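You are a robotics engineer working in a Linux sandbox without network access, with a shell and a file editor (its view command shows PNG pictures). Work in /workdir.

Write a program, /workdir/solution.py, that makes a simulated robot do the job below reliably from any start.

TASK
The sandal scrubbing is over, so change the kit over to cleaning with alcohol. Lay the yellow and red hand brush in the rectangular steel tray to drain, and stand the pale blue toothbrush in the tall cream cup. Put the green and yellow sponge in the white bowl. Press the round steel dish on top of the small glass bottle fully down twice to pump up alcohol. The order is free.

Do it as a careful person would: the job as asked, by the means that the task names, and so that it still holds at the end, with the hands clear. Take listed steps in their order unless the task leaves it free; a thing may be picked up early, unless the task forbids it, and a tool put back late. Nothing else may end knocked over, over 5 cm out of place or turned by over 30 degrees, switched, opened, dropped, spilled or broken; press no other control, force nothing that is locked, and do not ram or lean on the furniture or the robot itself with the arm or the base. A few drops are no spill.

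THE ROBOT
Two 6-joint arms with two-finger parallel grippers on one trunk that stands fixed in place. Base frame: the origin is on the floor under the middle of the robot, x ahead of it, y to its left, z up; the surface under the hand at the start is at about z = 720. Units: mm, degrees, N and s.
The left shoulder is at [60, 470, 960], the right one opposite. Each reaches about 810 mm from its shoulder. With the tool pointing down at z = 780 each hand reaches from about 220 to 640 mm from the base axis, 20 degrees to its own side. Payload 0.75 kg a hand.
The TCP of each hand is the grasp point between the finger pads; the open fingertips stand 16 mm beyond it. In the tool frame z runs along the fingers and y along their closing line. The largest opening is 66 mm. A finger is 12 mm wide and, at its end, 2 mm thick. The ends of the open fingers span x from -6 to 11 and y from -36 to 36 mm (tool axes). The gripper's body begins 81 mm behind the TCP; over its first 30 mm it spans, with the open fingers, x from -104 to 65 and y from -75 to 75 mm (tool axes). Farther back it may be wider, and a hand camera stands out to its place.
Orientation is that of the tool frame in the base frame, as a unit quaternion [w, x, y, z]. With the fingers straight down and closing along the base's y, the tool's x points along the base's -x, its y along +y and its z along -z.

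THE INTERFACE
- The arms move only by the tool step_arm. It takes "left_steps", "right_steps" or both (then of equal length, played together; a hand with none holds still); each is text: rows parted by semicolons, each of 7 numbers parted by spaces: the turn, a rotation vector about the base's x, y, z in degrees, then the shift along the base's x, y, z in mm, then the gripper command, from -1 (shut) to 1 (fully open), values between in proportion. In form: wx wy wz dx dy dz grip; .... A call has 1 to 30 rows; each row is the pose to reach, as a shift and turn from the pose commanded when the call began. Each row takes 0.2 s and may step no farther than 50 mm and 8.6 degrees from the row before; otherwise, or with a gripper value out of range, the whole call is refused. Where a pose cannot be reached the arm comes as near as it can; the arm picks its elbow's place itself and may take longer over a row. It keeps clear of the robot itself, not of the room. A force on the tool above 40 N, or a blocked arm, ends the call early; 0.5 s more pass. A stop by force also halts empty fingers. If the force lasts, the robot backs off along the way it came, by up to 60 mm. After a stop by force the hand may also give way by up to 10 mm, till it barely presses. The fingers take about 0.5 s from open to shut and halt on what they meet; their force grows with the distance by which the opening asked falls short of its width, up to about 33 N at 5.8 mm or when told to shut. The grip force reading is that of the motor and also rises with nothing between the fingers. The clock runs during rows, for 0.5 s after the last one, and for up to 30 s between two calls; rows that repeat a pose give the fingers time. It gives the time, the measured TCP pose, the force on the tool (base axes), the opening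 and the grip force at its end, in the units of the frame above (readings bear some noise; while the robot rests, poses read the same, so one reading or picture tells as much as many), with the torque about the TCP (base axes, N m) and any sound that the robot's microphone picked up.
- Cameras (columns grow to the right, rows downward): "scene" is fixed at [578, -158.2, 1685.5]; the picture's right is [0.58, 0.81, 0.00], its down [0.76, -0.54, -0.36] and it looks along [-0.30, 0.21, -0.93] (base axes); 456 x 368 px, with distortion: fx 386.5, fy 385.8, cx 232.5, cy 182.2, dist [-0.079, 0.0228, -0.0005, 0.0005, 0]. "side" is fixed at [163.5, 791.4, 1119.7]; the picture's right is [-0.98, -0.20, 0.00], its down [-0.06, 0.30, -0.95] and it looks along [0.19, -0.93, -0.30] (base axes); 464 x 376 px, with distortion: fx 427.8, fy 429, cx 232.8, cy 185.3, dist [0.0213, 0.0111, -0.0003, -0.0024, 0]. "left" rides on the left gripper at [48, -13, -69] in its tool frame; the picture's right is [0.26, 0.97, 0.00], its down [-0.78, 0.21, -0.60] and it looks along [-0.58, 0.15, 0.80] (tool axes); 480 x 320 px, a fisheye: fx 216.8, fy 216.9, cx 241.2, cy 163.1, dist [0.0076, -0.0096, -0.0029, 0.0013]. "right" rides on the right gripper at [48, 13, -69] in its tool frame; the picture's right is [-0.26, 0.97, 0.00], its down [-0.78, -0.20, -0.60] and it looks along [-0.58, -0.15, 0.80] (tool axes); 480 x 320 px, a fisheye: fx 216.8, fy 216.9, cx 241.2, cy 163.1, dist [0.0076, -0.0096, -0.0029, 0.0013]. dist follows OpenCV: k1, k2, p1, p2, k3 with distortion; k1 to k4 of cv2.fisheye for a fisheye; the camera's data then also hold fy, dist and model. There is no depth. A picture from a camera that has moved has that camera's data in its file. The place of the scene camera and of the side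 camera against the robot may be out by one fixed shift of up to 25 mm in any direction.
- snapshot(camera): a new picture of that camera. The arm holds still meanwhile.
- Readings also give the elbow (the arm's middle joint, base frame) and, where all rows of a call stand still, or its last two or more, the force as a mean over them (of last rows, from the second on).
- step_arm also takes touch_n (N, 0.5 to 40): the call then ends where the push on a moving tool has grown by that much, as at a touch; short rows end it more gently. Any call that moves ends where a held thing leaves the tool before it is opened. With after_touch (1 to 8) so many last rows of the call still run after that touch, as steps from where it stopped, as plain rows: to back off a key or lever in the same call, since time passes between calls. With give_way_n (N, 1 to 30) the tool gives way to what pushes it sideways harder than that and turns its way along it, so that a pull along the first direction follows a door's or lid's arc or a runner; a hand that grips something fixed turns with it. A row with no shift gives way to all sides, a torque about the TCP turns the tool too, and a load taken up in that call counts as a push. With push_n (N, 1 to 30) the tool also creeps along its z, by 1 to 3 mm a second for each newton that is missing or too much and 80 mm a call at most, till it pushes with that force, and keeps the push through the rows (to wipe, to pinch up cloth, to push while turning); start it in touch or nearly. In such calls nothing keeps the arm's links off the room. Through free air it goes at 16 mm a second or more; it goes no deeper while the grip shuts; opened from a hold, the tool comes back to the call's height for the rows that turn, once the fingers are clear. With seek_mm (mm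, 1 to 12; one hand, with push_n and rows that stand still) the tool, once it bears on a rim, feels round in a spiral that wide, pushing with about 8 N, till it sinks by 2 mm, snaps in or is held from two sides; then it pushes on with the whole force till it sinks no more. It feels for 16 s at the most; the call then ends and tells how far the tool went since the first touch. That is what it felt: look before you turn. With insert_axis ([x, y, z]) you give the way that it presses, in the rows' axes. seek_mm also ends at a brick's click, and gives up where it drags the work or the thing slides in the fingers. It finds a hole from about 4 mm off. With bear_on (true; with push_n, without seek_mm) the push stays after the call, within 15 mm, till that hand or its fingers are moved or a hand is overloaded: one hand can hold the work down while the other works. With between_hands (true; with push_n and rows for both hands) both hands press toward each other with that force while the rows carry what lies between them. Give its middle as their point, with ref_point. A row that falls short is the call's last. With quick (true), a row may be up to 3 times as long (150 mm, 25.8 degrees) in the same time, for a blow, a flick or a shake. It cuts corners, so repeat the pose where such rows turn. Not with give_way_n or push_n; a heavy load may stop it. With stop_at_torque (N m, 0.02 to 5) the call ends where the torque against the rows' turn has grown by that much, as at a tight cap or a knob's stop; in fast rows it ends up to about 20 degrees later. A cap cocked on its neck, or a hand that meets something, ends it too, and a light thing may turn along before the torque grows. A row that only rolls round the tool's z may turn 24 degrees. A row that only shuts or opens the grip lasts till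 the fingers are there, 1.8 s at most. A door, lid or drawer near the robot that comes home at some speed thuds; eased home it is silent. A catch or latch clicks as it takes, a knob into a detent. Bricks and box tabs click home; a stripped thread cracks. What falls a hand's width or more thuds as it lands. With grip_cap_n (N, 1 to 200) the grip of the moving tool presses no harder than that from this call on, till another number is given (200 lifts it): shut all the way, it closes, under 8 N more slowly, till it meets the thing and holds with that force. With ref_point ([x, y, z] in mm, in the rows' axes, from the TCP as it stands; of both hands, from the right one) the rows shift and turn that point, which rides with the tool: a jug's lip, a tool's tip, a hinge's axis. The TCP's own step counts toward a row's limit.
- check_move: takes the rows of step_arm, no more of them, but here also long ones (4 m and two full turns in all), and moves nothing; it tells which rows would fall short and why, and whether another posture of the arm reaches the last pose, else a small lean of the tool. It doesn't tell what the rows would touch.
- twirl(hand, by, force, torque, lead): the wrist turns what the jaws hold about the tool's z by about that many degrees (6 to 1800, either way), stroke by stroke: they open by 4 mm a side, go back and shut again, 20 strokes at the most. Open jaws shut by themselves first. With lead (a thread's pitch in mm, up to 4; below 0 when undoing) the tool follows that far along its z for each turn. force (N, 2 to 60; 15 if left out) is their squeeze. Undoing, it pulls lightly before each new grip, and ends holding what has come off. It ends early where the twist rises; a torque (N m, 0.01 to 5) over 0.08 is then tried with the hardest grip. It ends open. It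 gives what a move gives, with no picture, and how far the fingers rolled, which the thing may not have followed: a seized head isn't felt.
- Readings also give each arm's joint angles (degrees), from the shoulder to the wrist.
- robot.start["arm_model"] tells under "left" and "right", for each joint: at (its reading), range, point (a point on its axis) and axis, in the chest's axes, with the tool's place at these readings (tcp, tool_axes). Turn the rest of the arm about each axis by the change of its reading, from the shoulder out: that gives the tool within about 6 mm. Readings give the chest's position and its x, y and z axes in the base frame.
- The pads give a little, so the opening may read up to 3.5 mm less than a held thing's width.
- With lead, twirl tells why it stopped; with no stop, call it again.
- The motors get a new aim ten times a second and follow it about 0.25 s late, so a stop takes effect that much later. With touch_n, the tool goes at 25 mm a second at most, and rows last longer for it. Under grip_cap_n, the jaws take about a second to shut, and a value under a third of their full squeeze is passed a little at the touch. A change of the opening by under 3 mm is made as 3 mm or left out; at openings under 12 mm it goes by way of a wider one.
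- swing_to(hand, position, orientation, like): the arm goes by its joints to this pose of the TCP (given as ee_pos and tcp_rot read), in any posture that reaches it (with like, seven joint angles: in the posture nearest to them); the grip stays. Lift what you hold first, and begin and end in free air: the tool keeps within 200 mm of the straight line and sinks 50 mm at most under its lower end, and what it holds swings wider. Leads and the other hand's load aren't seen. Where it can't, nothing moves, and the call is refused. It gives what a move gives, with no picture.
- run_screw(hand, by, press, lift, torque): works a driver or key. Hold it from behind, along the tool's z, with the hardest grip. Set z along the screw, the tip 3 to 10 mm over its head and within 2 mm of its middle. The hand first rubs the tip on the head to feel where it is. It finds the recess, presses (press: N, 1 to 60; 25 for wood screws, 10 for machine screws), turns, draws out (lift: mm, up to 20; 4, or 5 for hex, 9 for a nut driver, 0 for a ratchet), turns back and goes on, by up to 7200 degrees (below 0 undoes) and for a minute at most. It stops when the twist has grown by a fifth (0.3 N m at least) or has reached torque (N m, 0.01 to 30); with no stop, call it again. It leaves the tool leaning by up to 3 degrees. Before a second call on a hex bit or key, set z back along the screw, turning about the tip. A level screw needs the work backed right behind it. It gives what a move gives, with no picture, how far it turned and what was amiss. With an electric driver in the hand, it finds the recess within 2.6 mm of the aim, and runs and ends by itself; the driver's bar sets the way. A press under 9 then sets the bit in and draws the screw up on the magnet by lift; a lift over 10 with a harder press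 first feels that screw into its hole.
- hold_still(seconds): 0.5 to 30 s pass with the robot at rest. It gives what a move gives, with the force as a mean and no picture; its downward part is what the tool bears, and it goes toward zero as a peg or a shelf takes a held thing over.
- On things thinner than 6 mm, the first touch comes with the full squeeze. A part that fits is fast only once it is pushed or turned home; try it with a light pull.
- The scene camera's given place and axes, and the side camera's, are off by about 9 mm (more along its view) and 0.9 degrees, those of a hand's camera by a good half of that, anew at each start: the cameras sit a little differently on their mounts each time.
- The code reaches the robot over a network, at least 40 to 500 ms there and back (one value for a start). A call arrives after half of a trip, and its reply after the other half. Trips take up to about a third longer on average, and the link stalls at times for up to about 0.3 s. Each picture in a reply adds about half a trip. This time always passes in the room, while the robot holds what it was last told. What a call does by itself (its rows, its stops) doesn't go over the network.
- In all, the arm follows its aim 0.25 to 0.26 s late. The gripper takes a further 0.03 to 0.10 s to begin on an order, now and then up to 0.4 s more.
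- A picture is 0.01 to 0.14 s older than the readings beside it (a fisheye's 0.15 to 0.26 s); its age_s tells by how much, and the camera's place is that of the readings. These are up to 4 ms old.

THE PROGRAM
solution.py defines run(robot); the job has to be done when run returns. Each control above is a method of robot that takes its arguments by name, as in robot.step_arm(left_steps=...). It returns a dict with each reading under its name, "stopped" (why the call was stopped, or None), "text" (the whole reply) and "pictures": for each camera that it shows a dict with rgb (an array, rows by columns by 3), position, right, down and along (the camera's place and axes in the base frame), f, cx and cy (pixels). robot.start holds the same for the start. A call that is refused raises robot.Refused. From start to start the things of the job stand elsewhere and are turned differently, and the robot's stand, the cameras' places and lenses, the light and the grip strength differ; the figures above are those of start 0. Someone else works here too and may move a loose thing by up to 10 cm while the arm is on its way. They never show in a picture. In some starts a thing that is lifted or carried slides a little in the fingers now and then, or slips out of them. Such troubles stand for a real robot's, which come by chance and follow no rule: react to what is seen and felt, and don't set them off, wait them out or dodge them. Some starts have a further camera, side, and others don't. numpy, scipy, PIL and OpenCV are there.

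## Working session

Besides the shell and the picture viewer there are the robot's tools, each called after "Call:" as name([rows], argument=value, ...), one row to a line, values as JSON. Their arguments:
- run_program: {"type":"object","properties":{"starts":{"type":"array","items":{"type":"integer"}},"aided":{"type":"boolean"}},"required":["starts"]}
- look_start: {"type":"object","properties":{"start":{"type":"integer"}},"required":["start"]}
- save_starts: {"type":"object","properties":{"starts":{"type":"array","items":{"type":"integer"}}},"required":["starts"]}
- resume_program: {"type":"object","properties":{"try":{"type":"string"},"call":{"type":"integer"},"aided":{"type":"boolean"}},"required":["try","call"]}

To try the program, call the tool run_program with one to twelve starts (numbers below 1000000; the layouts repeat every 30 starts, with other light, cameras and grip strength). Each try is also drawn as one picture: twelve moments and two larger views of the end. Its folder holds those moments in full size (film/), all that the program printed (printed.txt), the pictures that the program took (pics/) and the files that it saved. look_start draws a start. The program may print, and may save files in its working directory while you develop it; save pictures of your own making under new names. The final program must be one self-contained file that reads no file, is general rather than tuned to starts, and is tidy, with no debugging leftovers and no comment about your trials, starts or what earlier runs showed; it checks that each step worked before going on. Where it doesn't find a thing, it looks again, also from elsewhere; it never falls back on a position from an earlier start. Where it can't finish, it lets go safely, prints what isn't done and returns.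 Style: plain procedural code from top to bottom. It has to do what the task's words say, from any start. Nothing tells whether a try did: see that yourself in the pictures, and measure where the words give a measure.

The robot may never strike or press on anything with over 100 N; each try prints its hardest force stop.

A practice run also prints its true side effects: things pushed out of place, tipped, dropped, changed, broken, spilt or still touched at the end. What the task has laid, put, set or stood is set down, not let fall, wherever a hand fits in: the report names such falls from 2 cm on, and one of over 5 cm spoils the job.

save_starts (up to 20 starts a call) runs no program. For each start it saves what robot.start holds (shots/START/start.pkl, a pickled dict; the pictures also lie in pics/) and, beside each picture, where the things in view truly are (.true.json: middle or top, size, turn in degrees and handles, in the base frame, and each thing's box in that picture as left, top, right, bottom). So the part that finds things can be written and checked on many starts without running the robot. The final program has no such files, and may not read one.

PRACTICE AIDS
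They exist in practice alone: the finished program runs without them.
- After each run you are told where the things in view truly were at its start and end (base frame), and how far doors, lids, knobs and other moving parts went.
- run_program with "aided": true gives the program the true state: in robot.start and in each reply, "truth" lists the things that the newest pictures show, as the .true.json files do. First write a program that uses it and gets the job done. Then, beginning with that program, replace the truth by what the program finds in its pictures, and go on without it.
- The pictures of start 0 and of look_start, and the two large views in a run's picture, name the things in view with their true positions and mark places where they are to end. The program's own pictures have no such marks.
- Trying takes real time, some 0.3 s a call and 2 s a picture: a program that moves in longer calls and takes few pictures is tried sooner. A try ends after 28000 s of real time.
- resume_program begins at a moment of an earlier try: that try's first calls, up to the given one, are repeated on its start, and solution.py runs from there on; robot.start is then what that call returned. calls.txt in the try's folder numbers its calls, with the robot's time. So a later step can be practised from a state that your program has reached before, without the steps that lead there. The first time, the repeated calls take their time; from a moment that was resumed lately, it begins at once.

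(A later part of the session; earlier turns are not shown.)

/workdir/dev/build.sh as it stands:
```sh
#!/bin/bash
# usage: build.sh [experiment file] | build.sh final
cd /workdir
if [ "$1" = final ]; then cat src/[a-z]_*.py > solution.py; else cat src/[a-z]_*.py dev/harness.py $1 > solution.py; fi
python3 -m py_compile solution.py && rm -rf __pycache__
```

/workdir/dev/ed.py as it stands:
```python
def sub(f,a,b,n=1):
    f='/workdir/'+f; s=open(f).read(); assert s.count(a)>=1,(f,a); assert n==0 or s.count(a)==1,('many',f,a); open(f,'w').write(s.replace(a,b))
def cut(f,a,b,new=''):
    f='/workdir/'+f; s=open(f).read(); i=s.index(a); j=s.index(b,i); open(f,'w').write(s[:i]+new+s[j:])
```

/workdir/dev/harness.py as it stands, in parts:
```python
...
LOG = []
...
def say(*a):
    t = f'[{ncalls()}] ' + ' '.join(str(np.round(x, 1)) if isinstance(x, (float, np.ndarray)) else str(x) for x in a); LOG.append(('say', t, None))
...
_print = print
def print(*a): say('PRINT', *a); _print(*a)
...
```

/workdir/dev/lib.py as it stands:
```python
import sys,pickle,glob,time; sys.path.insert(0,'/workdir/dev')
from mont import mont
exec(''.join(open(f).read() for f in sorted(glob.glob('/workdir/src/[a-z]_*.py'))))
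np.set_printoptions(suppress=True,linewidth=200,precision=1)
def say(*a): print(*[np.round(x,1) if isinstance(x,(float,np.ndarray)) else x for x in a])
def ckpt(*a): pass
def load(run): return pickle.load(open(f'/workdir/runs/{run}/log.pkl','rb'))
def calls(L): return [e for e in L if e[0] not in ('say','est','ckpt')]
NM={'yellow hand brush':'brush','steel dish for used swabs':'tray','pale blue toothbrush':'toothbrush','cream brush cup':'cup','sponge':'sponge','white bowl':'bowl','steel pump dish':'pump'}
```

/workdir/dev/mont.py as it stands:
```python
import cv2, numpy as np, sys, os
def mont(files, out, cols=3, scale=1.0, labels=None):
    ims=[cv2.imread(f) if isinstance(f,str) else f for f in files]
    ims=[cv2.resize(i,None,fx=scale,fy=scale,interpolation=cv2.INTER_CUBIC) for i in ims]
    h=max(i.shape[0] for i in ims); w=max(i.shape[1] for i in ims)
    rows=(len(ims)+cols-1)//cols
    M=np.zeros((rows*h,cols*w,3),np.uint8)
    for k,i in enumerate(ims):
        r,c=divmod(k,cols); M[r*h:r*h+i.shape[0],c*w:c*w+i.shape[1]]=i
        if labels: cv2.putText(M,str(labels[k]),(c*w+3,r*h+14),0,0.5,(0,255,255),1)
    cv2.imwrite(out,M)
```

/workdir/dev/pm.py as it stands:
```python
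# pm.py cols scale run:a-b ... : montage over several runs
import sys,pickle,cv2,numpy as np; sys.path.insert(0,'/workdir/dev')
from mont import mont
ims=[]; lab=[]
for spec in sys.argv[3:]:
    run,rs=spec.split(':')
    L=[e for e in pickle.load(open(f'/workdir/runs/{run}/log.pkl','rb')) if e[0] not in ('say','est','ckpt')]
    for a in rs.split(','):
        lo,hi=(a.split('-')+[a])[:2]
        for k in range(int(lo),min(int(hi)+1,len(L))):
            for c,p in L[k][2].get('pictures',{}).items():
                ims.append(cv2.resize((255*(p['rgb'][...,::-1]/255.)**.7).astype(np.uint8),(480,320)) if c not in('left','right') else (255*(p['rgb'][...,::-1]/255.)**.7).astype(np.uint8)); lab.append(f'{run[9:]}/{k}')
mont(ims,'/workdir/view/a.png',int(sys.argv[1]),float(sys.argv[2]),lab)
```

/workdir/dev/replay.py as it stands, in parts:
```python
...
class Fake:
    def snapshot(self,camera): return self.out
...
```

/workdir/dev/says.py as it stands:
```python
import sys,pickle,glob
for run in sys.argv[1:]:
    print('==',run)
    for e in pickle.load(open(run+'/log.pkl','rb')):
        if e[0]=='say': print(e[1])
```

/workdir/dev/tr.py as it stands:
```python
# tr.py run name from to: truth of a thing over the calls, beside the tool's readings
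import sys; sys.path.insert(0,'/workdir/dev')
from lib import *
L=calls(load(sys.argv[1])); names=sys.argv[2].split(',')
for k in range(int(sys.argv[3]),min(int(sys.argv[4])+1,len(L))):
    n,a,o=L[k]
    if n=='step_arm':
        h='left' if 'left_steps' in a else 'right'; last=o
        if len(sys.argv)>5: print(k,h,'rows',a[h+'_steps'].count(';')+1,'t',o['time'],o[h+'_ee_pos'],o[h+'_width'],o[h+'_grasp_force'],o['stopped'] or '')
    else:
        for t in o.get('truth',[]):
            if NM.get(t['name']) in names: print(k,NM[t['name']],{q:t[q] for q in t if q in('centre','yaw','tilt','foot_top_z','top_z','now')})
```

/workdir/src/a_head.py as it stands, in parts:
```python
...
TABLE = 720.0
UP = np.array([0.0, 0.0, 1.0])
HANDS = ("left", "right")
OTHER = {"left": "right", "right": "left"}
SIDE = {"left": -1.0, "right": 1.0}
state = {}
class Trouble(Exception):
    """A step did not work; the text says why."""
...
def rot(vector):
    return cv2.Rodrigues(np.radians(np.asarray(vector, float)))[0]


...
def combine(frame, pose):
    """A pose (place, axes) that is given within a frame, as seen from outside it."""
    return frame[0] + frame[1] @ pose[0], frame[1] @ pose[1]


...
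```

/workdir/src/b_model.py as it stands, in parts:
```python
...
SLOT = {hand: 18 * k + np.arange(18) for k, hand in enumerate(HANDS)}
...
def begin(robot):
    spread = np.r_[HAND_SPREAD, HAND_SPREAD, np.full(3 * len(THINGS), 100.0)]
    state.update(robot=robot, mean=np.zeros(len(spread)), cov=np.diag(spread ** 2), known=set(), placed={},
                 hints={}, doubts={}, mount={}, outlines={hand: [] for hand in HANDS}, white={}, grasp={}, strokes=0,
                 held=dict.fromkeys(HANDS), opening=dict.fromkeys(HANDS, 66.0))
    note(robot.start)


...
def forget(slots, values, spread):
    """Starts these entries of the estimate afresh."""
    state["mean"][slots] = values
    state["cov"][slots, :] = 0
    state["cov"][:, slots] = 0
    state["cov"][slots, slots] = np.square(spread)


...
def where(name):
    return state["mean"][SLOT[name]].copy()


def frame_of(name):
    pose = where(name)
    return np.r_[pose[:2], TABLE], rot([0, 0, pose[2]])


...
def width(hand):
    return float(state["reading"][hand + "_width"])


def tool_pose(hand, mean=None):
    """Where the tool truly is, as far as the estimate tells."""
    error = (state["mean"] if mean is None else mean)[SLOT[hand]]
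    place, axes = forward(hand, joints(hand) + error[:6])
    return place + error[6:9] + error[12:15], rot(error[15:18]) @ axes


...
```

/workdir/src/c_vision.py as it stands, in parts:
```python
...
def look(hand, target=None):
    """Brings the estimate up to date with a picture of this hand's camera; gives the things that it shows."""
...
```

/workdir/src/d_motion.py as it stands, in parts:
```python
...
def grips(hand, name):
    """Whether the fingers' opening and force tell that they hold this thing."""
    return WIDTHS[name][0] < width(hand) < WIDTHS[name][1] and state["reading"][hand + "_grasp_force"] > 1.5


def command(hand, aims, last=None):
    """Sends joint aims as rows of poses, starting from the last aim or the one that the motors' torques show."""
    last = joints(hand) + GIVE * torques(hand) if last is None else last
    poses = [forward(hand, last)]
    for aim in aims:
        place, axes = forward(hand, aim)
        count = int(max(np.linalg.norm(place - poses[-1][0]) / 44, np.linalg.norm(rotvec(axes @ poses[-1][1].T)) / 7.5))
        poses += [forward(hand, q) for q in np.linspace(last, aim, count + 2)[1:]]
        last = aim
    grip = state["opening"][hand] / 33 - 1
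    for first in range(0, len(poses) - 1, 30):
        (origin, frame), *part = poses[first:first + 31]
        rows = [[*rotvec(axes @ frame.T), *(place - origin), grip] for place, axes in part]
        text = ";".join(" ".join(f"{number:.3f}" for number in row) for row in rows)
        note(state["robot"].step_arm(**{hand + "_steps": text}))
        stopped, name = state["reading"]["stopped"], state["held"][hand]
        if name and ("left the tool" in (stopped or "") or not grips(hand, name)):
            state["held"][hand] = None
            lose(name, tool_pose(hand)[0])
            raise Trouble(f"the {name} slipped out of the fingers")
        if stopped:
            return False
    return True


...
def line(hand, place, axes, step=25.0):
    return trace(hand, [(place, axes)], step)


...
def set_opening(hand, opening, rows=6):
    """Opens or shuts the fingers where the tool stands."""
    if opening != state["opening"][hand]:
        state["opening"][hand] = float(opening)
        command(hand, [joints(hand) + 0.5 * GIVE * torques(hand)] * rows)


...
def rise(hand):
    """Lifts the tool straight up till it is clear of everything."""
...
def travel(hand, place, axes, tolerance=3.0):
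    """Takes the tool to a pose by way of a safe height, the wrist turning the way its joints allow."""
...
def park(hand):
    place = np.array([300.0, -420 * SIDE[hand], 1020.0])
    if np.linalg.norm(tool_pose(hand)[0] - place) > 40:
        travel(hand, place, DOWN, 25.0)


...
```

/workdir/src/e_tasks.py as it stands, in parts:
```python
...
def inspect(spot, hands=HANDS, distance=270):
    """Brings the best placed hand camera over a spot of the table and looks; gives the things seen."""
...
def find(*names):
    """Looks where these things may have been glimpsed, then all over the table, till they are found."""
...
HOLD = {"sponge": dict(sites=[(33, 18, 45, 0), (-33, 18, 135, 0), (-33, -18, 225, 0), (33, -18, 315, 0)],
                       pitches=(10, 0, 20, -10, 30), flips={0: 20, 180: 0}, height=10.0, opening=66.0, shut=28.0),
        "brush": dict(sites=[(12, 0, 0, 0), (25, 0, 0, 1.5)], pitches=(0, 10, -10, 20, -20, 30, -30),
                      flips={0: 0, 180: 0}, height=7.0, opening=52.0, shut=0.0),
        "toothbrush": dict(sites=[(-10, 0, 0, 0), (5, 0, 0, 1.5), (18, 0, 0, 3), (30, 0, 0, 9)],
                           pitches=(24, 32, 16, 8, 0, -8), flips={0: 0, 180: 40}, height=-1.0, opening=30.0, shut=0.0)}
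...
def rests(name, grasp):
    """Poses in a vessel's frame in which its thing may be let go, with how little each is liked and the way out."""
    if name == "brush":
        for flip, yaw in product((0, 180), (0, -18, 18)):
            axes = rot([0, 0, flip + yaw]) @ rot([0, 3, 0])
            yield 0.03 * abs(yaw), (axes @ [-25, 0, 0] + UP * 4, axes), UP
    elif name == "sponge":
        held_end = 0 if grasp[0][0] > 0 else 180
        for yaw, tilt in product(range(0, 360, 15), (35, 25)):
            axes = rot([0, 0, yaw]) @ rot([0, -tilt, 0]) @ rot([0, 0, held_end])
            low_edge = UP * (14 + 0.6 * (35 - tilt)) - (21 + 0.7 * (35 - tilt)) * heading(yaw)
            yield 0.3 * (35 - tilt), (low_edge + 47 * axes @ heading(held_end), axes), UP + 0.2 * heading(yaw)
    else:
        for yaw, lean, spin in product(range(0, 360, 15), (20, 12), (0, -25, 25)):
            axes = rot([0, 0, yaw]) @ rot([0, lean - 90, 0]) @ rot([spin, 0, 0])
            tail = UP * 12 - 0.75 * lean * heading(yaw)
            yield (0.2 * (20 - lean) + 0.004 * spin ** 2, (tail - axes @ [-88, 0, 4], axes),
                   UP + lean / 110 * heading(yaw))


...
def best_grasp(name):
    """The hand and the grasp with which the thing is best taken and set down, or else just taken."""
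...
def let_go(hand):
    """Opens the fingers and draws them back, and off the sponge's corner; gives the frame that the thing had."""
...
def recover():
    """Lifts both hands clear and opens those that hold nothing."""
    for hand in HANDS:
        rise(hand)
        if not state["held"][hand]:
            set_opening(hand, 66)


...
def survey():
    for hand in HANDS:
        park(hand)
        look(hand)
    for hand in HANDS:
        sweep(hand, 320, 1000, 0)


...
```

Call:
resume_program(try="020_start31", call=31, aided=true)

```text
start 31: the program ran to its end; ended at 70 s after 7 calls; force stops 0; side effects: none; picture: runs/022_start31/film.png
truly, at the start (base frame, mm): yellow hand brush middle [331.0, 124.0, 732.0], turned -32.0 degrees; steel dish for used swabs middle [410.0, 310.0, 729.0], turned -144.0 degrees; pale blue toothbrush middle [323.0, -26.0, 727.0], turned -27.0 degrees; cream brush cup middle [505.0, 16.0, 768.0], turned 51.0 degrees; sponge middle [302.0, -220.0, 736.0]; white bowl middle [498.0, -184.0, 750.0], turned 93.0 degrees; steel pump dish middle [380.0, -340.0, 815.0], slid to -0.0 (shut 0.0, open 6.0); steel pump collar middle [380.0, -340.0, 768.0], turned -90.0 degrees; glass pump bottle middle [380.0, -340.0, 760.0], turned -90.0 degrees; nail brush middle [520.0, -350.0, 737.0], turned -90.0 degrees
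truly, at the end (base frame, mm): yellow hand brush middle [331.0, 124.0, 732.0], turned -32.0 degrees; steel dish for used swabs middle [410.0, 310.0, 729.0], turned -144.0 degrees; pale blue toothbrush middle [323.0, -26.0, 727.0], turned -27.0 degrees; cream brush cup middle [505.0, 16.0, 768.0], turned 51.0 degrees; sponge middle [300.0, -218.0, 736.0]; white bowl middle [498.0, -184.0, 750.0], turned 93.0 degrees; steel pump dish middle [380.0, -340.0, 815.0], slid to -0.0 (shut 0.0, open 6.0); steel pump collar middle [380.0, -340.0, 768.0], turned -90.0 degrees; glass pump bottle middle [380.0, -340.0, 760.0], turned -90.0 degrees; nail brush middle [520.0, -350.0, 737.0], turned -90.0 degrees
truly, parts that move: steel pump dish slides from 0 (shut) to 6 (open) mm: -0 at the start, -0 to -0 on the way, -0 at the end
call 31
before c [301.0, -221.0, 737.0] in tool [-31.7   8.7   8.7] corners [[-18.4 -43.6  13. ] [-80.6  25.8 -10.3] [-36.4  59.3  25. ] [ 16.8  -6.4  29.8]]
open c [300.0, -218.0, 736.0] in tool [-34.2   8.2   9.4] corners [[-25.  -45.1  19. ] [-84.8  20.2 -11.1] [-43.9  62.4  -0.1] [ 16.   -2.9  30. ]]
0.5 c [300.0, -218.0, 736.0] in tool [-34.5   7.   29.8] corners [[-20.8 -43.8  14. ] [-86.7  16.7  20.9] [-44.4  61.1  20. ] [ 15.7  -3.9  50.4]]
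1.0 c [300.0, -218.0, 736.0] in tool [-34.1   8.5  53.9] corners [[-20.6 -42.2  37.7] [-86.3  18.5  45. ] [-43.8  62.8  44.6] [ 16.   -2.7  74.5]]
```

Call:
resume_program(try="020_start31", call=43, aided=true)

```text
start 31: the program ran to its end; ended at 87 s after 7 calls; force stops 0; side effects: none; picture: runs/023_start31/film.png
truly, at the start (base frame, mm): yellow hand brush middle [331.0, 124.0, 732.0], turned -32.0 degrees; steel dish for used swabs middle [410.0, 310.0, 729.0], turned -144.0 degrees; pale blue toothbrush middle [323.0, -26.0, 727.0], turned -27.0 degrees; cream brush cup middle [505.0, 16.0, 768.0], turned 51.0 degrees; sponge middle [302.0, -220.0, 736.0]; white bowl middle [498.0, -184.0, 750.0], turned 93.0 degrees; steel pump dish middle [380.0, -340.0, 815.0], slid to -0.0 (shut 0.0, open 6.0); steel pump collar middle [380.0, -340.0, 768.0], turned -90.0 degrees; glass pump bottle middle [380.0, -340.0, 760.0], turned -90.0 degrees; nail brush middle [520.0, -350.0, 737.0], turned -90.0 degrees
truly, at the end (base frame, mm): yellow hand brush middle [331.0, 124.0, 732.0], turned -32.0 degrees; steel dish for used swabs middle [410.0, 310.0, 729.0], turned -144.0 degrees; pale blue toothbrush middle [323.0, -26.0, 727.0], turned -27.0 degrees; cream brush cup middle [505.0, 16.0, 768.0], turned 51.0 degrees; sponge middle [515.0, -190.0, 773.0]; white bowl middle [498.0, -184.0, 750.0], turned 93.0 degrees; steel pump dish middle [380.0, -340.0, 815.0], slid to -0.0 (shut 0.0, open 6.0); nail brush middle [520.0, -350.0, 737.0], turned -90.0 degrees; steel pump collar middle [380.0, -340.0, 768.0], turned -90.0 degrees; glass pump bottle middle [380.0, -340.0, 760.0], turned -90.0 degrees; black right sandal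 middle [716.0, 9.0, 760.0], turned 136.0 degrees; yellow tape roll middle [780.0, -298.0, 735.0], turned -50.0 degrees; white wipe middle [775.0, -341.0, 750.0], its own corners [[769.0, -263.0, 747.0], [708.0, -405.0, 721.0], [821.0, -429.0, 720.0], [794.0, -269.0, 744.0]], 58% lying open
truly, parts that move: steel pump dish slides from 0 (shut) to 6 (open) mm: -0 at the start, -0 to -0 on the way, -0 at the end
call 43
before c [520.0, -187.0, 793.0] in tool [-31.    6.3  24. ] corners [[-15.2 -45.5  26. ] [-83.8  21.3  23.2] [-37.5  58.   14.2] [ 22.5  -7.3  27.2]]
open c [515.0, -190.0, 773.0] in tool [-41.8  17.3  36.8] corners [[-30.  -37.1  36. ] [-95.6  29.5  35.5] [-53.7  71.8  37.5] [ 13.1   5.6  37.4]]
0.5 c [515.0, -190.0, 773.0] in tool [-42.6  17.4  57.5] corners [[-30.7 -37.1  56.6] [-96.3  29.6  56.1] [-54.4  71.8  58.4] [ 12.3   5.6  58.3]]
1.0 c [515.0, -190.0, 773.0] in tool [-40.7  16.1  80.3] corners [[-28.7 -38.3  79.2] [-94.4  28.1  79. ] [-52.7  70.5  81.3] [ 14.3   4.4  80.9]]
```

```bash
cd /workdir && cat > /tmp/s.py <<'E'
import sys; sys.path.insert(0,'/workdir/dev')
from lib import *
import glob
for run in sorted(glob.glob('/workdir/runs/020*'))+['/workdir/runs/016_start19']:
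    L=pickle.load(open(run+'/log.pkl','rb')); k=0; out=[]; T={}
    for i,e in enumerate(L):
        if e[0] not in('say','est','ckpt'):
            for t in e[2].get('truth',[]): T[NM.get(t['name'])]=t
        if e[0]=='est' and e[1] in HANDS and e[2]['target'] in('bowl','sponge') : last=e[2]
        if e[0]=='say' and any(s in e[1] for s in('sponge 0 ','bowl 74','bowl 29','bowl 0 ')):
            p,A=last['tool']; c=np.array(T['sponge']['centre']); out.append(f"{np.round((c-p)@A)} z{c[2]:.0f}")
        if e[0]=='say' and 'cover sponge' in e[1]: out.append(str(np.array(T['sponge']['centre'])-[*T['bowl']['centre'][:2],0])); break
    print(run[-11:],*out)
E
python3 /tmp/s.py
```

```text
020_start18 [-36.  -9.  23.] z736 [-22. -13.  28.] z846 [-23. -13.  27.] z801 [-23. -13.  28.] z771 [ -7.   6. 769.]
020_start19 [-30.   6.  13.] z736 [-26.  11.  22.] z844 [-26.  11.  21.] z802 [-26.  11.  21.] z772 [  5.   6. 768.]
020_start31 [-33.   7.   9.] z736 [-30.   6.  24.] z841 [-31.   6.  24.] z793 [-31.   6.  19.] z769 [  1.  -3. 771.]
020_start32 [-31.  11.  22.] z736 [-28.   9.  27.] z846 [-27.  10.  27.] z799 [-28.  10.  26.] z772 [  5.   4. 768.]
020_start33 [-35. -14.   9.] z736 [-28. -15.  25.] z837 [-27. -15.  25.] z792 [-28. -14.  19.] z769 [  5.   5. 768.]
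020_start34 [-25.  -4.  15.] z736 [-34. -16.  22.] z838 [-33. -15.  22.] z796 [-35. -15.  16.] z769 [  8.   4. 769.]
020_start35 [-32. -12.  23.] z736 [-27. -12.  27.] z847 [-28. -13.  27.] z799 [-29. -13.  25.] z771 [ -4.   7. 769.]
020_start36 [ 41. -10.  14.] z736 [40. -9. 18.] z846 [40. -9. 17.] z802 [40. -9. 17.] z774 [  6.  -2. 768.]
020_start37 [-30.  14.  22.] z736 [-30.  13.  25.] z845 [-31.  13.  24.] z800 [-30.  13.  24.] z771 [  3.   4. 767.]
020_start40 [-31.  14.  16.] z736 [-32.  12.  20.] z845 [-32.  12.  21.] z797 [-33.  11.  19.] z771 [  8.   2. 769.]
016_start19 [-28.   5.  14.] z736 [-22.  15.  22.] z847 [-22.  15.  21.] z802 [-22.  15.  21.] z771 [-14.  -6. 933.]
```

```bash
cd /workdir && python3 dev/says.py runs/020_start18 | grep -v " tip " | sed -n '24,110p' | cut -c1-170; python3 dev/tr.py 020_start18 brush 95 112 v
```

```text
[75] pump 8 True off [-0.   0.9  8.5] 0.0
[83] sunk 5.7
[84] CKPT brush
[84] plan brush left 0.9 [12.  0.  7.] [0. 0. 0.]
[90] brush 110 True off [  0.2   0.  112.3] 51.9
[92] brush 60 True off [ 0.6 -0.8 61.4] 51.9
[94] brush 36 True off [ 0.7 -0.8 37.3] 51.9
[97] brush 0 True off [-0.3  0.1  0.9] 51.9
[98] width 29.7 31.1
[99] STOPPED stopped in row 5 (left hand): the held thing left the tool; the commanded pose is now the measured one
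[99] PRINT the brush slipped out of the fingers
[103] cover brush [0.0, 0.0, 0.046, -0.013]
[105] plan brush left 0.6 [12.  0.  7.] [0. 0. 0.]
[109] brush 110 True off [  0.7  -1.8 109.6] 51.9
[111] brush 60 True off [-1.  -1.2 60.3] 51.9
[113] brush 36 True off [ 0.7 -1.8 38.5] 51.9
[118] LOST {'brush'}
[118] PRINT the brush is not where it was
[122] cover brush [0.0, 0.0, 0.052, -0.013]
[124] plan brush left 0.7 [12.  0.  7.] [0. 0. 0.]
[128] brush 110 True off [  0.5  -1.5 109.1] 51.9
[130] brush 60 True off [ 1.1 -0.  62.5] 51.9
[133] brush 36 True off [ 0.3 -1.3 36.4] 51.9
[136] LOST {'brush'}
[136] brush 0 ? off [-0.9  0.1  0.1] 51.9
[137] width 29.5 31.2
[138] width 29.5 30.9
[138] rest 0.6 [-25.    0.    5.3] [0. 3. 0.]
[141] vantage [106.5 -61.2 122.2] {'tray'}
[146] tray 33 True off [ 0.6  1.1 31.6] 29.5
[150] tray 9.0 True off [ 1.1 -1.3  9.7] 23.9
[153] NOT THERE [ 6.4 -3.5  9.3]
[154] PRINT the tray is not where it was
[157] rest 0.6 [-25.    0.    5.3] [0. 3. 0.]
[160] vantage [107.2 -59.  119.6] {'tray'}
[163] tray 33 True off [ 0.8 -1.2 33.3] 23.9
[165] tray 9.0 True off [0.9 0.9 9.2] 23.9
[168] NOT THERE [ 8.6 -5.7  9.1]
[169] tray 0 True off [ 0.6 -9.9  9.1] 23.9
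[176] cover brush [0.134, 0.0, 0.302, -0.001]
[176] PRINT the brush is not seen in the tray
[177] cover brush [0.135, 0.0, 0.297, -0.0]
[183] plan brush left 59.7 [12.   0.  10.8] [ -6.  -10.    0.5]
[188] brush 110 True off [ -1.    1.3 110.5] 51.9
[190] LOST {'brush'}
[190] PRINT the brush is not where it was
[192] CKPT toothbrush
[192] plan toothbrush left 84.0 [18.   0.   2.9] [12.  -8.  -0.8]
[196] toothbrush 110 True off [ -1.    0.8 112.7] 30.0
[198] toothbrush 60 True off [ 1.8 -1.7 60. ] 30.0
[200] toothbrush 36 True off [ 0.9 -0.8 36.6] 30.0
[203] toothbrush 0 True off [ 0.6 -0.5  1. ] 29.7
[204] width 8.3 30.9
[205] width 8.3 30.8
[205] rest 13.9 [18.2 -4.9 93.3] [ -9.2 -69.6 -13.1]
[209] vantage [ -0.5  -1.3 113.5] set()
[211] cup 110 False off [ 18.3  -5.3 110.6] 8.0
[213] cup 47.5 True off [ 8.  -2.4 47.1] 8.0
[218] cup 0 False off [ 0.7 -0.5  1.2] 8.0
[225] cover toothbrush [0.0, 0.16, 0.266, 0.018]
[225] CKPT sponge
[228] cover sponge [0.0, 0.0, 0.04, 0.001]
[228] CKPT pump
[228] CKPT brush
[231] cover brush [0.134, 0.0, 0.25, -0.0]
[239] plan brush left 59.3 [12.   0.  10.8] [ -6.  -10.    0.5]
[244] brush 110 True off [  0.1   0.6 111.2] 51.9
[246] LOST {'brush'}
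[246] brush 60 ? off [-0.2 -0.5 61. ] 51.9
[248] LOST {'brush'}
[248] brush 36 ? off [ 0.1 -0.1 36.8] 51.9
[253] LOST {'brush'}
[253] brush 0 ? off [-0.2  0.8  1.6] 51.9
[254] width 29.5 30.9
[255] width 29.4 30.3
[255] rest 0.2 [25.  -0.   5.3] [ -4.7   0.  179.9]
[259] vantage [-60.3 106.3 216.9] {'tray'}
[263] tray 33 True off [-0.3  0.8 33.2] 29.4
[266] tray 9.0 True off [-0.3  0.   9.5] 29.4
[269] tray 0 True off [ 0.4 -0.5  0.5] 29.3
[276] cover brush [0.17, 0.0, 0.217, -0.001]
[276] PRINT the brush is not seen in the tray
[277] cover brush [0.16, 0.0, 0.209, 0.001]
[283] plan brush left 22.0 [12.  0.  7.] [0. 0. 0.]
[288] brush 110 True off [  1.1  -0.3 113.3] 51.9
[290] LOST {'brush'}
[290] PRINT the brush is not where it was
95 left rows 5 t 159.0 [405.5, 207.1, 743.0] 51.9 0.1 
96 left rows 4 t 160.5 [406.0, 206.0, 741.4] 51.9 0.0 
97 brush {'centre': [405.0, 224.0, 732.0], 'yaw': -91.0, 'tilt': 0, 'foot_top_z': [720.0, 744.0]}
98 left rows 9 t 163.3 [405.9, 206.0, 741.4] 29.7 31.1 
99 left rows 9 t 165.3 [407.7, 206.4, 825.5] 0.0 23.0 stopped in row 5 (left hand): the held thing left the tool; the commanded pose is now the measured one
100 left rows 5 t 167.0 [407.6, 206.9, 856.5] 0.0 23.7 
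101 left rows 6 t 168.8 [407.6, 206.9, 857.0] 65.9 0.1 
102 left rows 17 t 172.9 [301.3, 324.3, 911.2] 65.9 0.0 
103 brush {'centre': [425.0, 219.0, 731.0], 'yaw': -82.0, 'tilt': 178, 'foot_top_z': [716.0, 746.0]}
104 left rows 9 t 176.7 [407.7, 216.2, 900.9] 65.9 0.0 
105 brush {'centre': [425.0, 219.0, 731.0], 'yaw': -82.0, 'tilt': 178, 'foot_top_z': [716.0, 746.0]}
106 left rows 6 t 180.0 [407.8, 215.8, 901.0] 51.9 0.0 
107 left rows 16 t 183.8 [425.4, 203.7, 859.0] 51.9 0.1 
108 left rows 4 t 185.3 [426.9, 204.0, 851.0] 51.9 0.0 
109 brush {'centre': [425.0, 219.0, 731.0], 'yaw': -82.0, 'tilt': 178, 'foot_top_z': [716.0, 746.0]}
110 left rows 5 t 187.9 [426.9, 205.7, 801.4] 51.9 0.0 
111 brush {'centre': [425.0, 219.0, 731.0], 'yaw': -82.0, 'tilt': 178, 'foot_top_z': [716.0, 746.0]}
112 left rows 4 t 190.1 [427.1, 203.8, 778.4] 51.9 0.1 
```

```bash
cd /workdir && python3 dev/pm.py 3 1.0 020_start18:97-135
```

```text
(no output)
```

View /workdir/view/a.png

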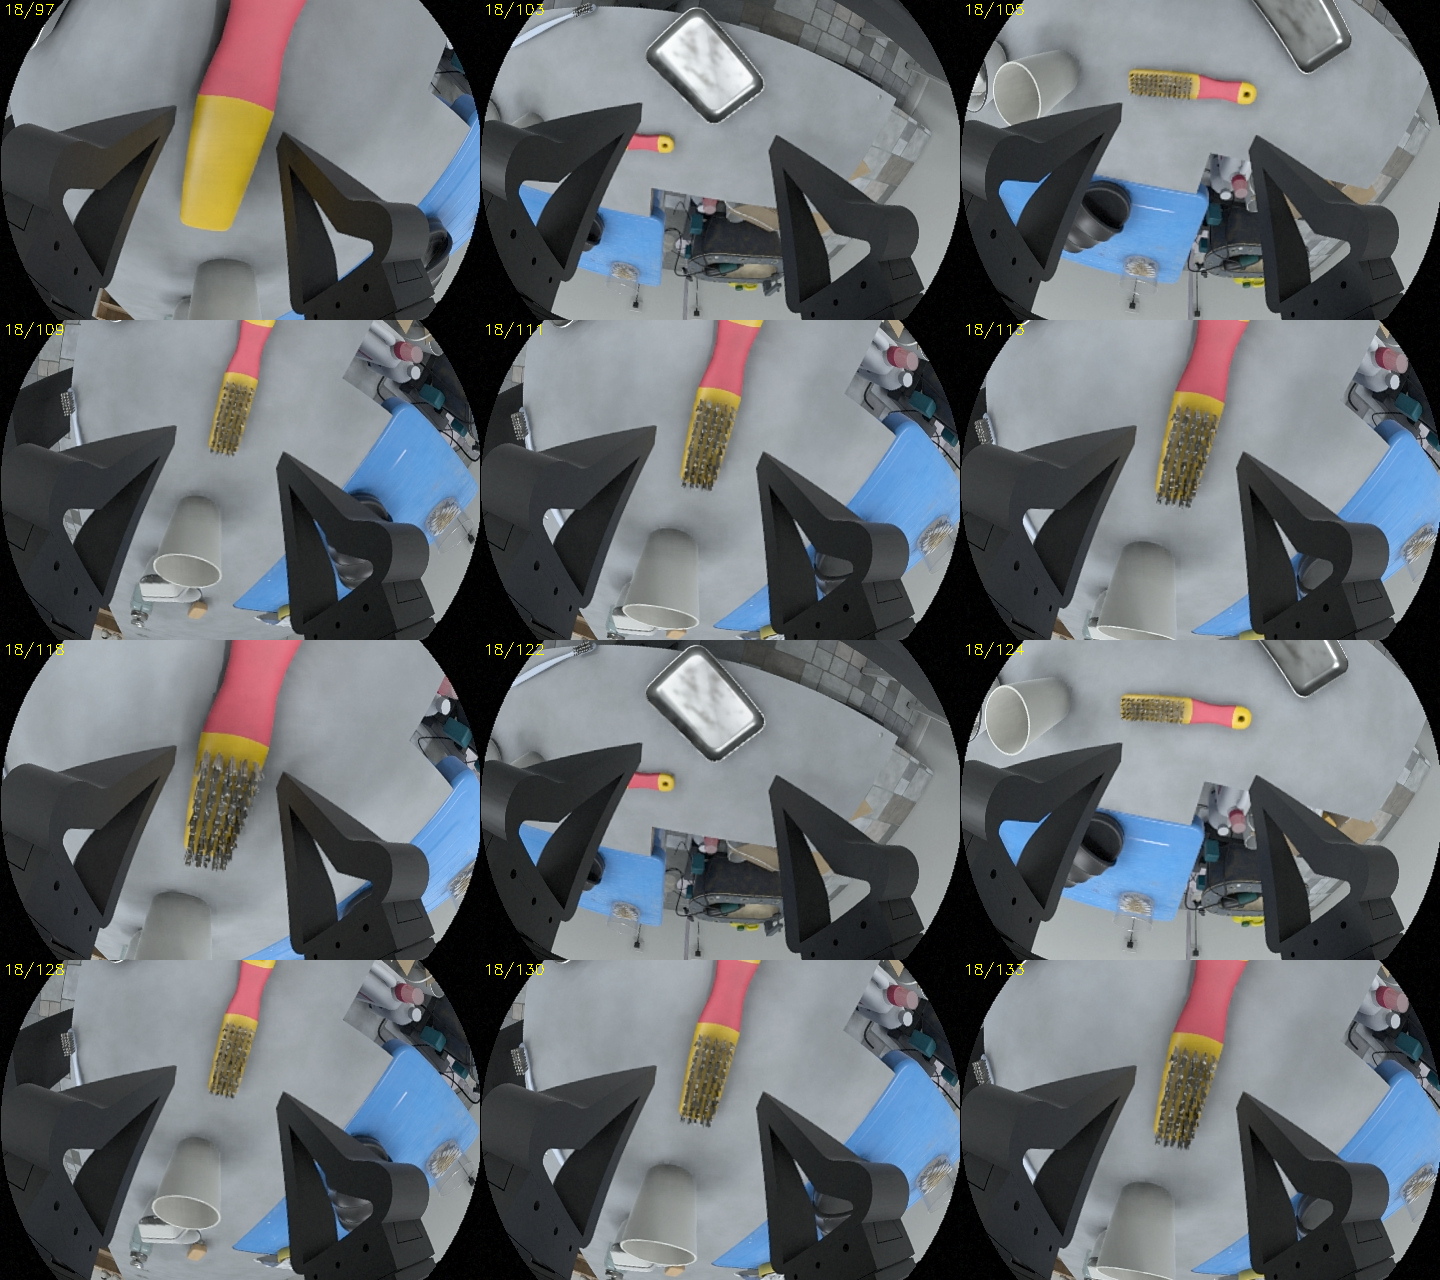

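```bash
cd /workdir && cat dev/slides.py; python3 dev/slides.py runs/020* 2>&1 | tail -40; python3 dev/says.py runs/020_start18 | grep -v " tip " | sed -n '111,140p' | cut -c1-170; python3 dev/tr.py 020_start18 brush 303 320 v
```

```text
# slides.py runs...: the held thing's true place in the tool's frame over each carry
import sys; sys.path.insert(0,'/workdir/dev')
from lib import *
for run in sys.argv[1:]:
    L=pickle.load(open(run+'/log.pkl','rb'))
    k=0; est=None; out={}
    for e in L:
        if e[0]=='est' and e[1] in HANDS: est=e[2]
        if e[0]=='ckpt': state.update(e[2])
        if e[0] in('say','est','ckpt'): continue
        if e[0]=='step_arm' and est:
            h='left' if 'left_steps' in e[1] else 'right'
            if float(e[1][h+'_steps'].split()[-1])<-0.99 and e[2][h+'_width']>1.5:
                state['mean']=est['mean']; note(e[2]); p,A=tool_pose(h)
                for t in e[2].get('truth',[]):
                    n=NM.get(t['name'])
                    if n in GOAL and np.linalg.norm(np.array(t['centre'])-p)<60: out.setdefault(n,[]).append((k,(np.array(t['centre'])-p)@A,e[2][h+'_width']))
        k+=1
    for n,v in out.items():
        P=np.array([x[1] for x in v]); d=np.linalg.norm(np.diff(P,axis=0),axis=1)
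        print(run[5:],n,'first',P[0].round(),'last',P[-1].round(),'steps',[(v[i+1][0],round(float(d[i]),1)) for i in range(len(d)) if d[i]>3], [x[2] for x in (v[0],v[-1])])
020_start18 brush first [16. -3. 12.] last [-21.   5.   5.] steps [(140, 6.8), (147, 3.0), (156, 4.5), (159, 4.2), (254, 11.1), (257, 7.2), (310, 33.4)] [29.7, 30.4]
020_start18 toothbrush first [19.  6. 11.] last [21.  3.  8.] steps [(207, 4.8)] [8.3, 8.0]
020_start19 brush first [28. -5. 21.] last [23.  1. 19.] steps [(108, 6.7)] [30.4, 30.2]
020_start19 toothbrush first [17.  2.  9.] last [21.  2. 14.] steps [(145, 8.0)] [8.2, 8.2]
020_start31 brush first [13.  4. 11.] last [13. -1.  9.] steps [(111, 4.4)] [28.9, 28.9]
020_start31 toothbrush first [ 8.  4. 12.] last [ 6. -4. 16.] steps [(148, 7.8)] [9.7, 9.7]
020_start32 brush first [-7.  2. 14.] last [-7. -0. 13.] steps [] [29.8, 29.8]
020_start32 toothbrush first [11.  2. 12.] last [ 9.  0. 13.] steps [(162, 3.1)] [9.6, 9.6]
020_start33 brush first [24.  5. 24.] last [25.  8. 25.] steps [(102, 4.3)] [30.2, 30.2]
020_start33 toothbrush first [ 8.  3. 20.] last [10.  5. 19.] steps [(174, 6.1)] [8.6, 8.6]
020_start34 brush first [20.  3. 10.] last [19. -3.  9.] steps [(115, 6.1)] [29.0, 29.0]
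020_start34 toothbrush first [ 8. -5. 12.] last [11.  1.  9.] steps [(152, 6.9)] [9.6, 9.6]
020_start35 brush first [15. -2. 11.] last [14. -2.  8.] steps [] [29.3, 29.3]
020_start35 toothbrush first [ 9. -1. 11.] last [10. -2.  9.] steps [(145, 3.7)] [9.6, 9.6]
020_start36 brush first [-8.  3. 11.] last [-10.  -1.  11.] steps [(96, 4.1)] [29.6, 29.6]
020_start36 toothbrush first [10.  2. 16.] last [ 9.  2. 16.] steps [] [9.2, 9.2]
020_start37 brush first [-8. -3. 10.] last [-9. -3.  9.] steps [] [29.5, 29.5]
020_start37 toothbrush first [11. -3. 13.] last [ 8. -3. 12.] steps [] [9.4, 9.7]
020_start40 brush first [29.  4. 24.] last [34.  1. 23.] steps [(95, 5.9)] [30.1, 30.1]
020_start40 toothbrush first [21. -5.  9.] last [23.  2.  4.] steps [(131, 7.0)] [8.2, 8.2]
[294] cover brush [0.145, 0.0, 0.206, 0.001]
[296] plan brush left 20.7 [25.  0.  8.] [ 15.7   0.  179.3]
[300] brush 110 True off [ -0.3  -0.4 110.5] 51.9
[302] LOST {'brush'}
[302] brush 60 ? off [ 0.9 -0.2 60.2] 51.9
[304] brush 36 False off [-0.1 -0.1 35.9] 51.9
[309] brush 0 False off [ 0.6 -0.4  1.4] 51.9
[310] width 30.4 31.0
[311] STOPPED stopped in row 7 (left hand): the held thing left the tool; the commanded pose is now the measured one
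[311] PRINT the brush slipped out of the fingers
[315] cover brush [0.417, 0.0, 0.101, -0.003]
[315] CKPT toothbrush
[317] cover toothbrush [0.0, 0.161, 0.268, 0.017]
[318] real time 828
303 left rows 4 t 517.6 [305.8, 311.5, 781.9] 51.9 0.0 
304 brush {'centre': [314.0, 333.0, 744.0], 'yaw': -126.0, 'tilt': 171, 'foot_top_z': [720.0, 768.0]}
305 left rows 5 t 519.9 [304.5, 310.2, 748.0] 51.9 0.1 
306 left rows 4 t 521.4 [305.9, 310.2, 746.5] 51.9 0.0 
307 left rows 4 t 522.9 [304.2, 310.6, 746.4] 51.9 0.1 
308 left rows 4 t 524.3 [303.8, 309.6, 746.5] 51.9 0.1 
309 brush {'centre': [314.0, 333.0, 744.0], 'yaw': -126.0, 'tilt': 171, 'foot_top_z': [720.0, 768.0]}
310 left rows 9 t 527.3 [303.3, 309.0, 746.5] 30.4 31.0 
311 left rows 12 t 529.9 [306.4, 314.4, 902.5] 0.0 23.4 stopped in row 7 (left hand): the held thing left the tool; the commanded pose is now the measured one
312 left rows 6 t 531.7 [307.5, 315.0, 952.3] 0.0 23.0 
313 left rows 6 t 533.5 [307.8, 314.8, 952.8] 65.9 0.0 
314 left rows 13 t 536.9 [301.2, 327.8, 949.5] 65.9 0.1 
315 brush {'centre': [328.0, 327.0, 738.0], 'yaw': -129.0, 'tilt': 1, 'foot_top_z': [724.0, 751.0]}
316 left rows 13 t 541.2 [415.7, 65.1, 948.5] 65.9 0.1 
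317 brush {'centre': [328.0, 327.0, 738.0], 'yaw': -129.0, 'tilt': 1, 'foot_top_z': [724.0, 751.0]}
318 left rows 15 t 545.3 [300.1, 426.7, 1025.8] 65.9 0.0 
```

```bash
cd /workdir && python3 - <<'E'
import sys; sys.path.insert(0,'dev')
from ed import *
sub('src/e_tasks.py','pitches=(10, 0, 20, -10, 30), flips={0: 20, 180: 0}','pitches=(14, 7, 21, 0), flips={0: 20, 180: 0}')
sub('src/e_tasks.py','UP * (14 + 0.6 * (35 - tilt))','UP * (21 + 0.6 * (35 - tilt))')
sub('src/e_tasks.py','''rot([0, 3, 0])
            yield 0.03 * abs(yaw), (axes @ [-25, 0, 0] + UP * 4, axes), UP''','''rot([0, 7, 0])
            yield 0.03 * abs(yaw), (axes @ [-25, 0, 0] + UP * 8, axes), UP''')
sub('src/d_motion.py','''        stopped, name = state["reading"]["stopped"], state["held"][hand]
        if name and ("left the tool" in (stopped or "") or not grips(hand, name)):''','''        name = state["held"][hand]
        if name and not grips(hand, name):''')
sub('src/d_motion.py','''        if stopped:
            return False''','''        if state["reading"]["stopped"]:
            return False''')
E
cat > dev/exp10.py <<'E'
FULL = {'brush': 'yellow hand brush', 'toothbrush': 'pale blue toothbrush', 'sponge': 'sponge'}
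def tr(name):
    for e in LOG[::-1]:
        if e[0] not in ('say', 'est', 'ckpt'):
            for t in e[2].get('truth', []):
                if t['name'] == FULL[name]: return t
def pose_of(name):
    t = tr(name)
    if name != 'sponge': return np.r_[t['centre'][:2], t['yaw']].astype(float)
    K = np.array(t['corners']); d = max((K[1] - K[0], K[2] - K[1]), key=np.linalg.norm)
    return np.r_[t['centre'][:2], np.degrees(np.arctan2(d[1], d[0]))]
def blind(hand, name):
    state['known'].discard(name); state['placed'][name] = (np.array([0, 0, -999.]), np.eye(3)); look(hand); state['placed'].pop(name)
def experiment(robot):
    begin(robot); survey(); find('brush', 'toothbrush', 'sponge')
    off = {n: where(n) - pose_of(n) for n in FULL}; home = {n: where(n) for n in FULL}
    rng = np.random.default_rng(1); odd = set(); t0 = time.time()
    for rep in range(REPS):
      for name in NAMES:
        if not np.isfinite(home[name][0]) or time.time() - t0 > 1300: continue
        try:
            robot.snapshot(camera='scene'); p = pose_of(name) + off[name] * [1, 1, 0]
            if tr(name)['centre'][2] < 700 or tr(name)['centre'][2] > 760: home[name][0] = np.nan; continue
            if name in odd:
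                _l = globals()['look']; globals()['look'] = lambda h, *a: set()
                inspect(p); globals()['look'] = _l
                hand = min(HANDS, key=lambda h: np.linalg.norm(tool_pose(h)[0][:2] - p[:2])); blind(hand, name); say('DATA', name, 'far')
            forget(SLOT[name], p, [2, 2, 2]); state['known'].add(name)
            hand, g = best_grasp(name); park(OTHER[hand]); set_opening(hand, HOLD[name]['opening']); f = frame_of(name)
            for h in (110, 60, 36, 0) if name in odd else (40, 0):
                travel(hand, *combine(f, (g[0] + UP * h, g[1])), 1.5 + h / 10)
                if name in odd or h: blind(hand, name); say('DATA', name, h)
            odd.discard(name)
            set_opening(hand, HOLD[name]['shut'], 9); w = width(hand)
            if not grips(hand, name): _print(name, 'no grip', w); recover(); continue
            state['held'][hand], state['grasp'][hand] = name, g
            rise(hand); q, A = tool_pose(hand)
            line(hand, q + [0, 80 * SIDE[hand], 0], A); line(hand, q, A)
            if INJECT:
                line(hand, q, rot(f[1][:, 0] * rng.uniform(-35, 35)) @ rot(f[1][:, 1] * rng.uniform(-20, 20)) @ A)
                state['held'][hand] = None; set_opening(hand, 66); raise Trouble('injected')
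            q, A = combine((np.r_[home[name][:2], TABLE + 2], rot([0, 0, p[2]])), g)
            travel(hand, q + UP * 30, A); line(hand, q, A, 8); let_go(hand); recover(); say('ok', name, w)
        except Trouble as t:
            z = tool_pose(hand)[0]; recover(); robot.snapshot(camera='scene'); T = tr(name); odd.add(name)
            _print(rep, name, str(t)[-22:], 'at', z.round(), '->', T['centre'], T.get('tilt'), T.get('foot_top_z', T.get('top_z')))
REPS, NAMES, INJECT = 9, ('brush', 'toothbrush', 'sponge'), False
E
dev/build.sh dev/exp10.py
```

```text
(no output)
```

Call:
run_program(starts=[18,48], aided=true)

```text
start 18: the program ran to its end; ended at 1000 s after 464 calls; force stops 1, the hardest at 40 N; side effects: hand brush tipped; toothbrush was dropped, not set down; hand brush was dropped, not set down; picture: runs/024_start18/film.png
truly, at the start (base frame, mm): yellow hand brush middle [405.0, 224.0, 732.0], turned -91.0 degrees; steel dish for used swabs middle [298.0, 316.0, 729.0], turned 55.0 degrees; pale blue toothbrush middle [265.0, 75.0, 727.0], turned 106.0 degrees; cream brush cup middle [437.0, 39.0, 768.0], turned -93.0 degrees; sponge middle [284.0, -93.0, 736.0]; white bowl middle [432.0, -112.0, 750.0], turned -164.0 degrees; steel pump dish middle [380.0, -290.0, 815.0], slid to -0.0 (shut 0.0, open 6.0); steel pump collar middle [380.0, -290.0, 768.0], turned -90.0 degrees; glass pump bottle middle [380.0, -290.0, 760.0], turned -90.0 degrees; nail brush middle [520.0, -300.0, 737.0], turned -90.0 degrees
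truly, at the end (base frame, mm): yellow hand brush middle [403.0, 227.0, 731.0], turned -159.0 degrees; steel dish for used swabs middle [298.0, 316.0, 729.0], turned 55.0 degrees; pale blue toothbrush middle [161.0, 179.0, 51.0], turned -87.0 degrees; cream brush cup middle [437.0, 39.0, 768.0], turned -93.0 degrees; sponge middle [281.0, -82.0, 753.0]; white bowl middle [432.0, -112.0, 750.0], turned -164.0 degrees; steel pump dish middle [380.0, -290.0, 815.0], slid to -0.0 (shut 0.0, open 6.0); steel pump collar middle [380.0, -290.0, 768.0], turned -90.0 degrees; glass pump bottle middle [380.0, -290.0, 760.0], turned -90.0 degrees; nail brush middle [520.0, -300.0, 737.0], turned -90.0 degrees; black right sandal middle [716.0, 59.0, 760.0], turned 136.0 degrees
truly, parts that move: steel pump dish slides from 0 (shut) to 6 (open) mm: -0 at the start, -0 to -0 on the way, -0 at the end
5 brush ped out of the fingers at [409. 204. 866.] -> [400.0, 205.0, 731.0] 178 [716.0, 746.0]
5 toothbrush ped out of the fingers at [266.  95. 856.] -> [161.0, 179.0, 51.0] 86 [43.0, 60.0]

start 48: the program ran to its end; ended at 1110 s after 494 calls; force stops 0; side effects: none; picture: runs/024_start48/film.png
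truly, at the start (base frame, mm): yellow hand brush middle [405.0, 224.0, 732.0], turned -91.0 degrees; steel dish for used swabs middle [298.0, 316.0, 729.0], turned 55.0 degrees; pale blue toothbrush middle [265.0, 75.0, 727.0], turned 106.0 degrees; cream brush cup middle [437.0, 39.0, 768.0], turned -93.0 degrees; sponge middle [284.0, -93.0, 736.0]; white bowl middle [432.0, -112.0, 750.0], turned -164.0 degrees; steel pump dish middle [380.0, -290.0, 815.0], slid to -0.0 (shut 0.0, open 6.0); steel pump collar middle [380.0, -290.0, 768.0], turned -90.0 degrees; glass pump bottle middle [380.0, -290.0, 760.0], turned -90.0 degrees
truly, at the end (base frame, mm): yellow hand brush middle [405.0, 225.0, 732.0], turned -109.0 degrees; steel dish for used swabs middle [298.0, 316.0, 729.0], turned 55.0 degrees; pale blue toothbrush middle [264.0, 75.0, 727.0], turned 105.0 degrees; cream brush cup middle [437.0, 39.0, 768.0], turned -93.0 degrees; sponge middle [282.0, -93.0, 736.0]; white bowl middle [432.0, -112.0, 750.0], turned -164.0 degrees; steel pump dish middle [380.0, -290.0, 815.0], slid to -0.0 (shut 0.0, open 6.0); steel pump collar middle [380.0, -290.0, 768.0], turned -90.0 degrees; glass pump bottle middle [380.0, -290.0, 760.0], turned -90.0 degrees; nail brush middle [520.0, -300.0, 737.0], turned -90.0 degrees
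truly, parts that move: steel pump dish slides from 0 (shut) to 6 (open) mm: -0 at the start, -0 to -0 on the way, -0 at the end
```

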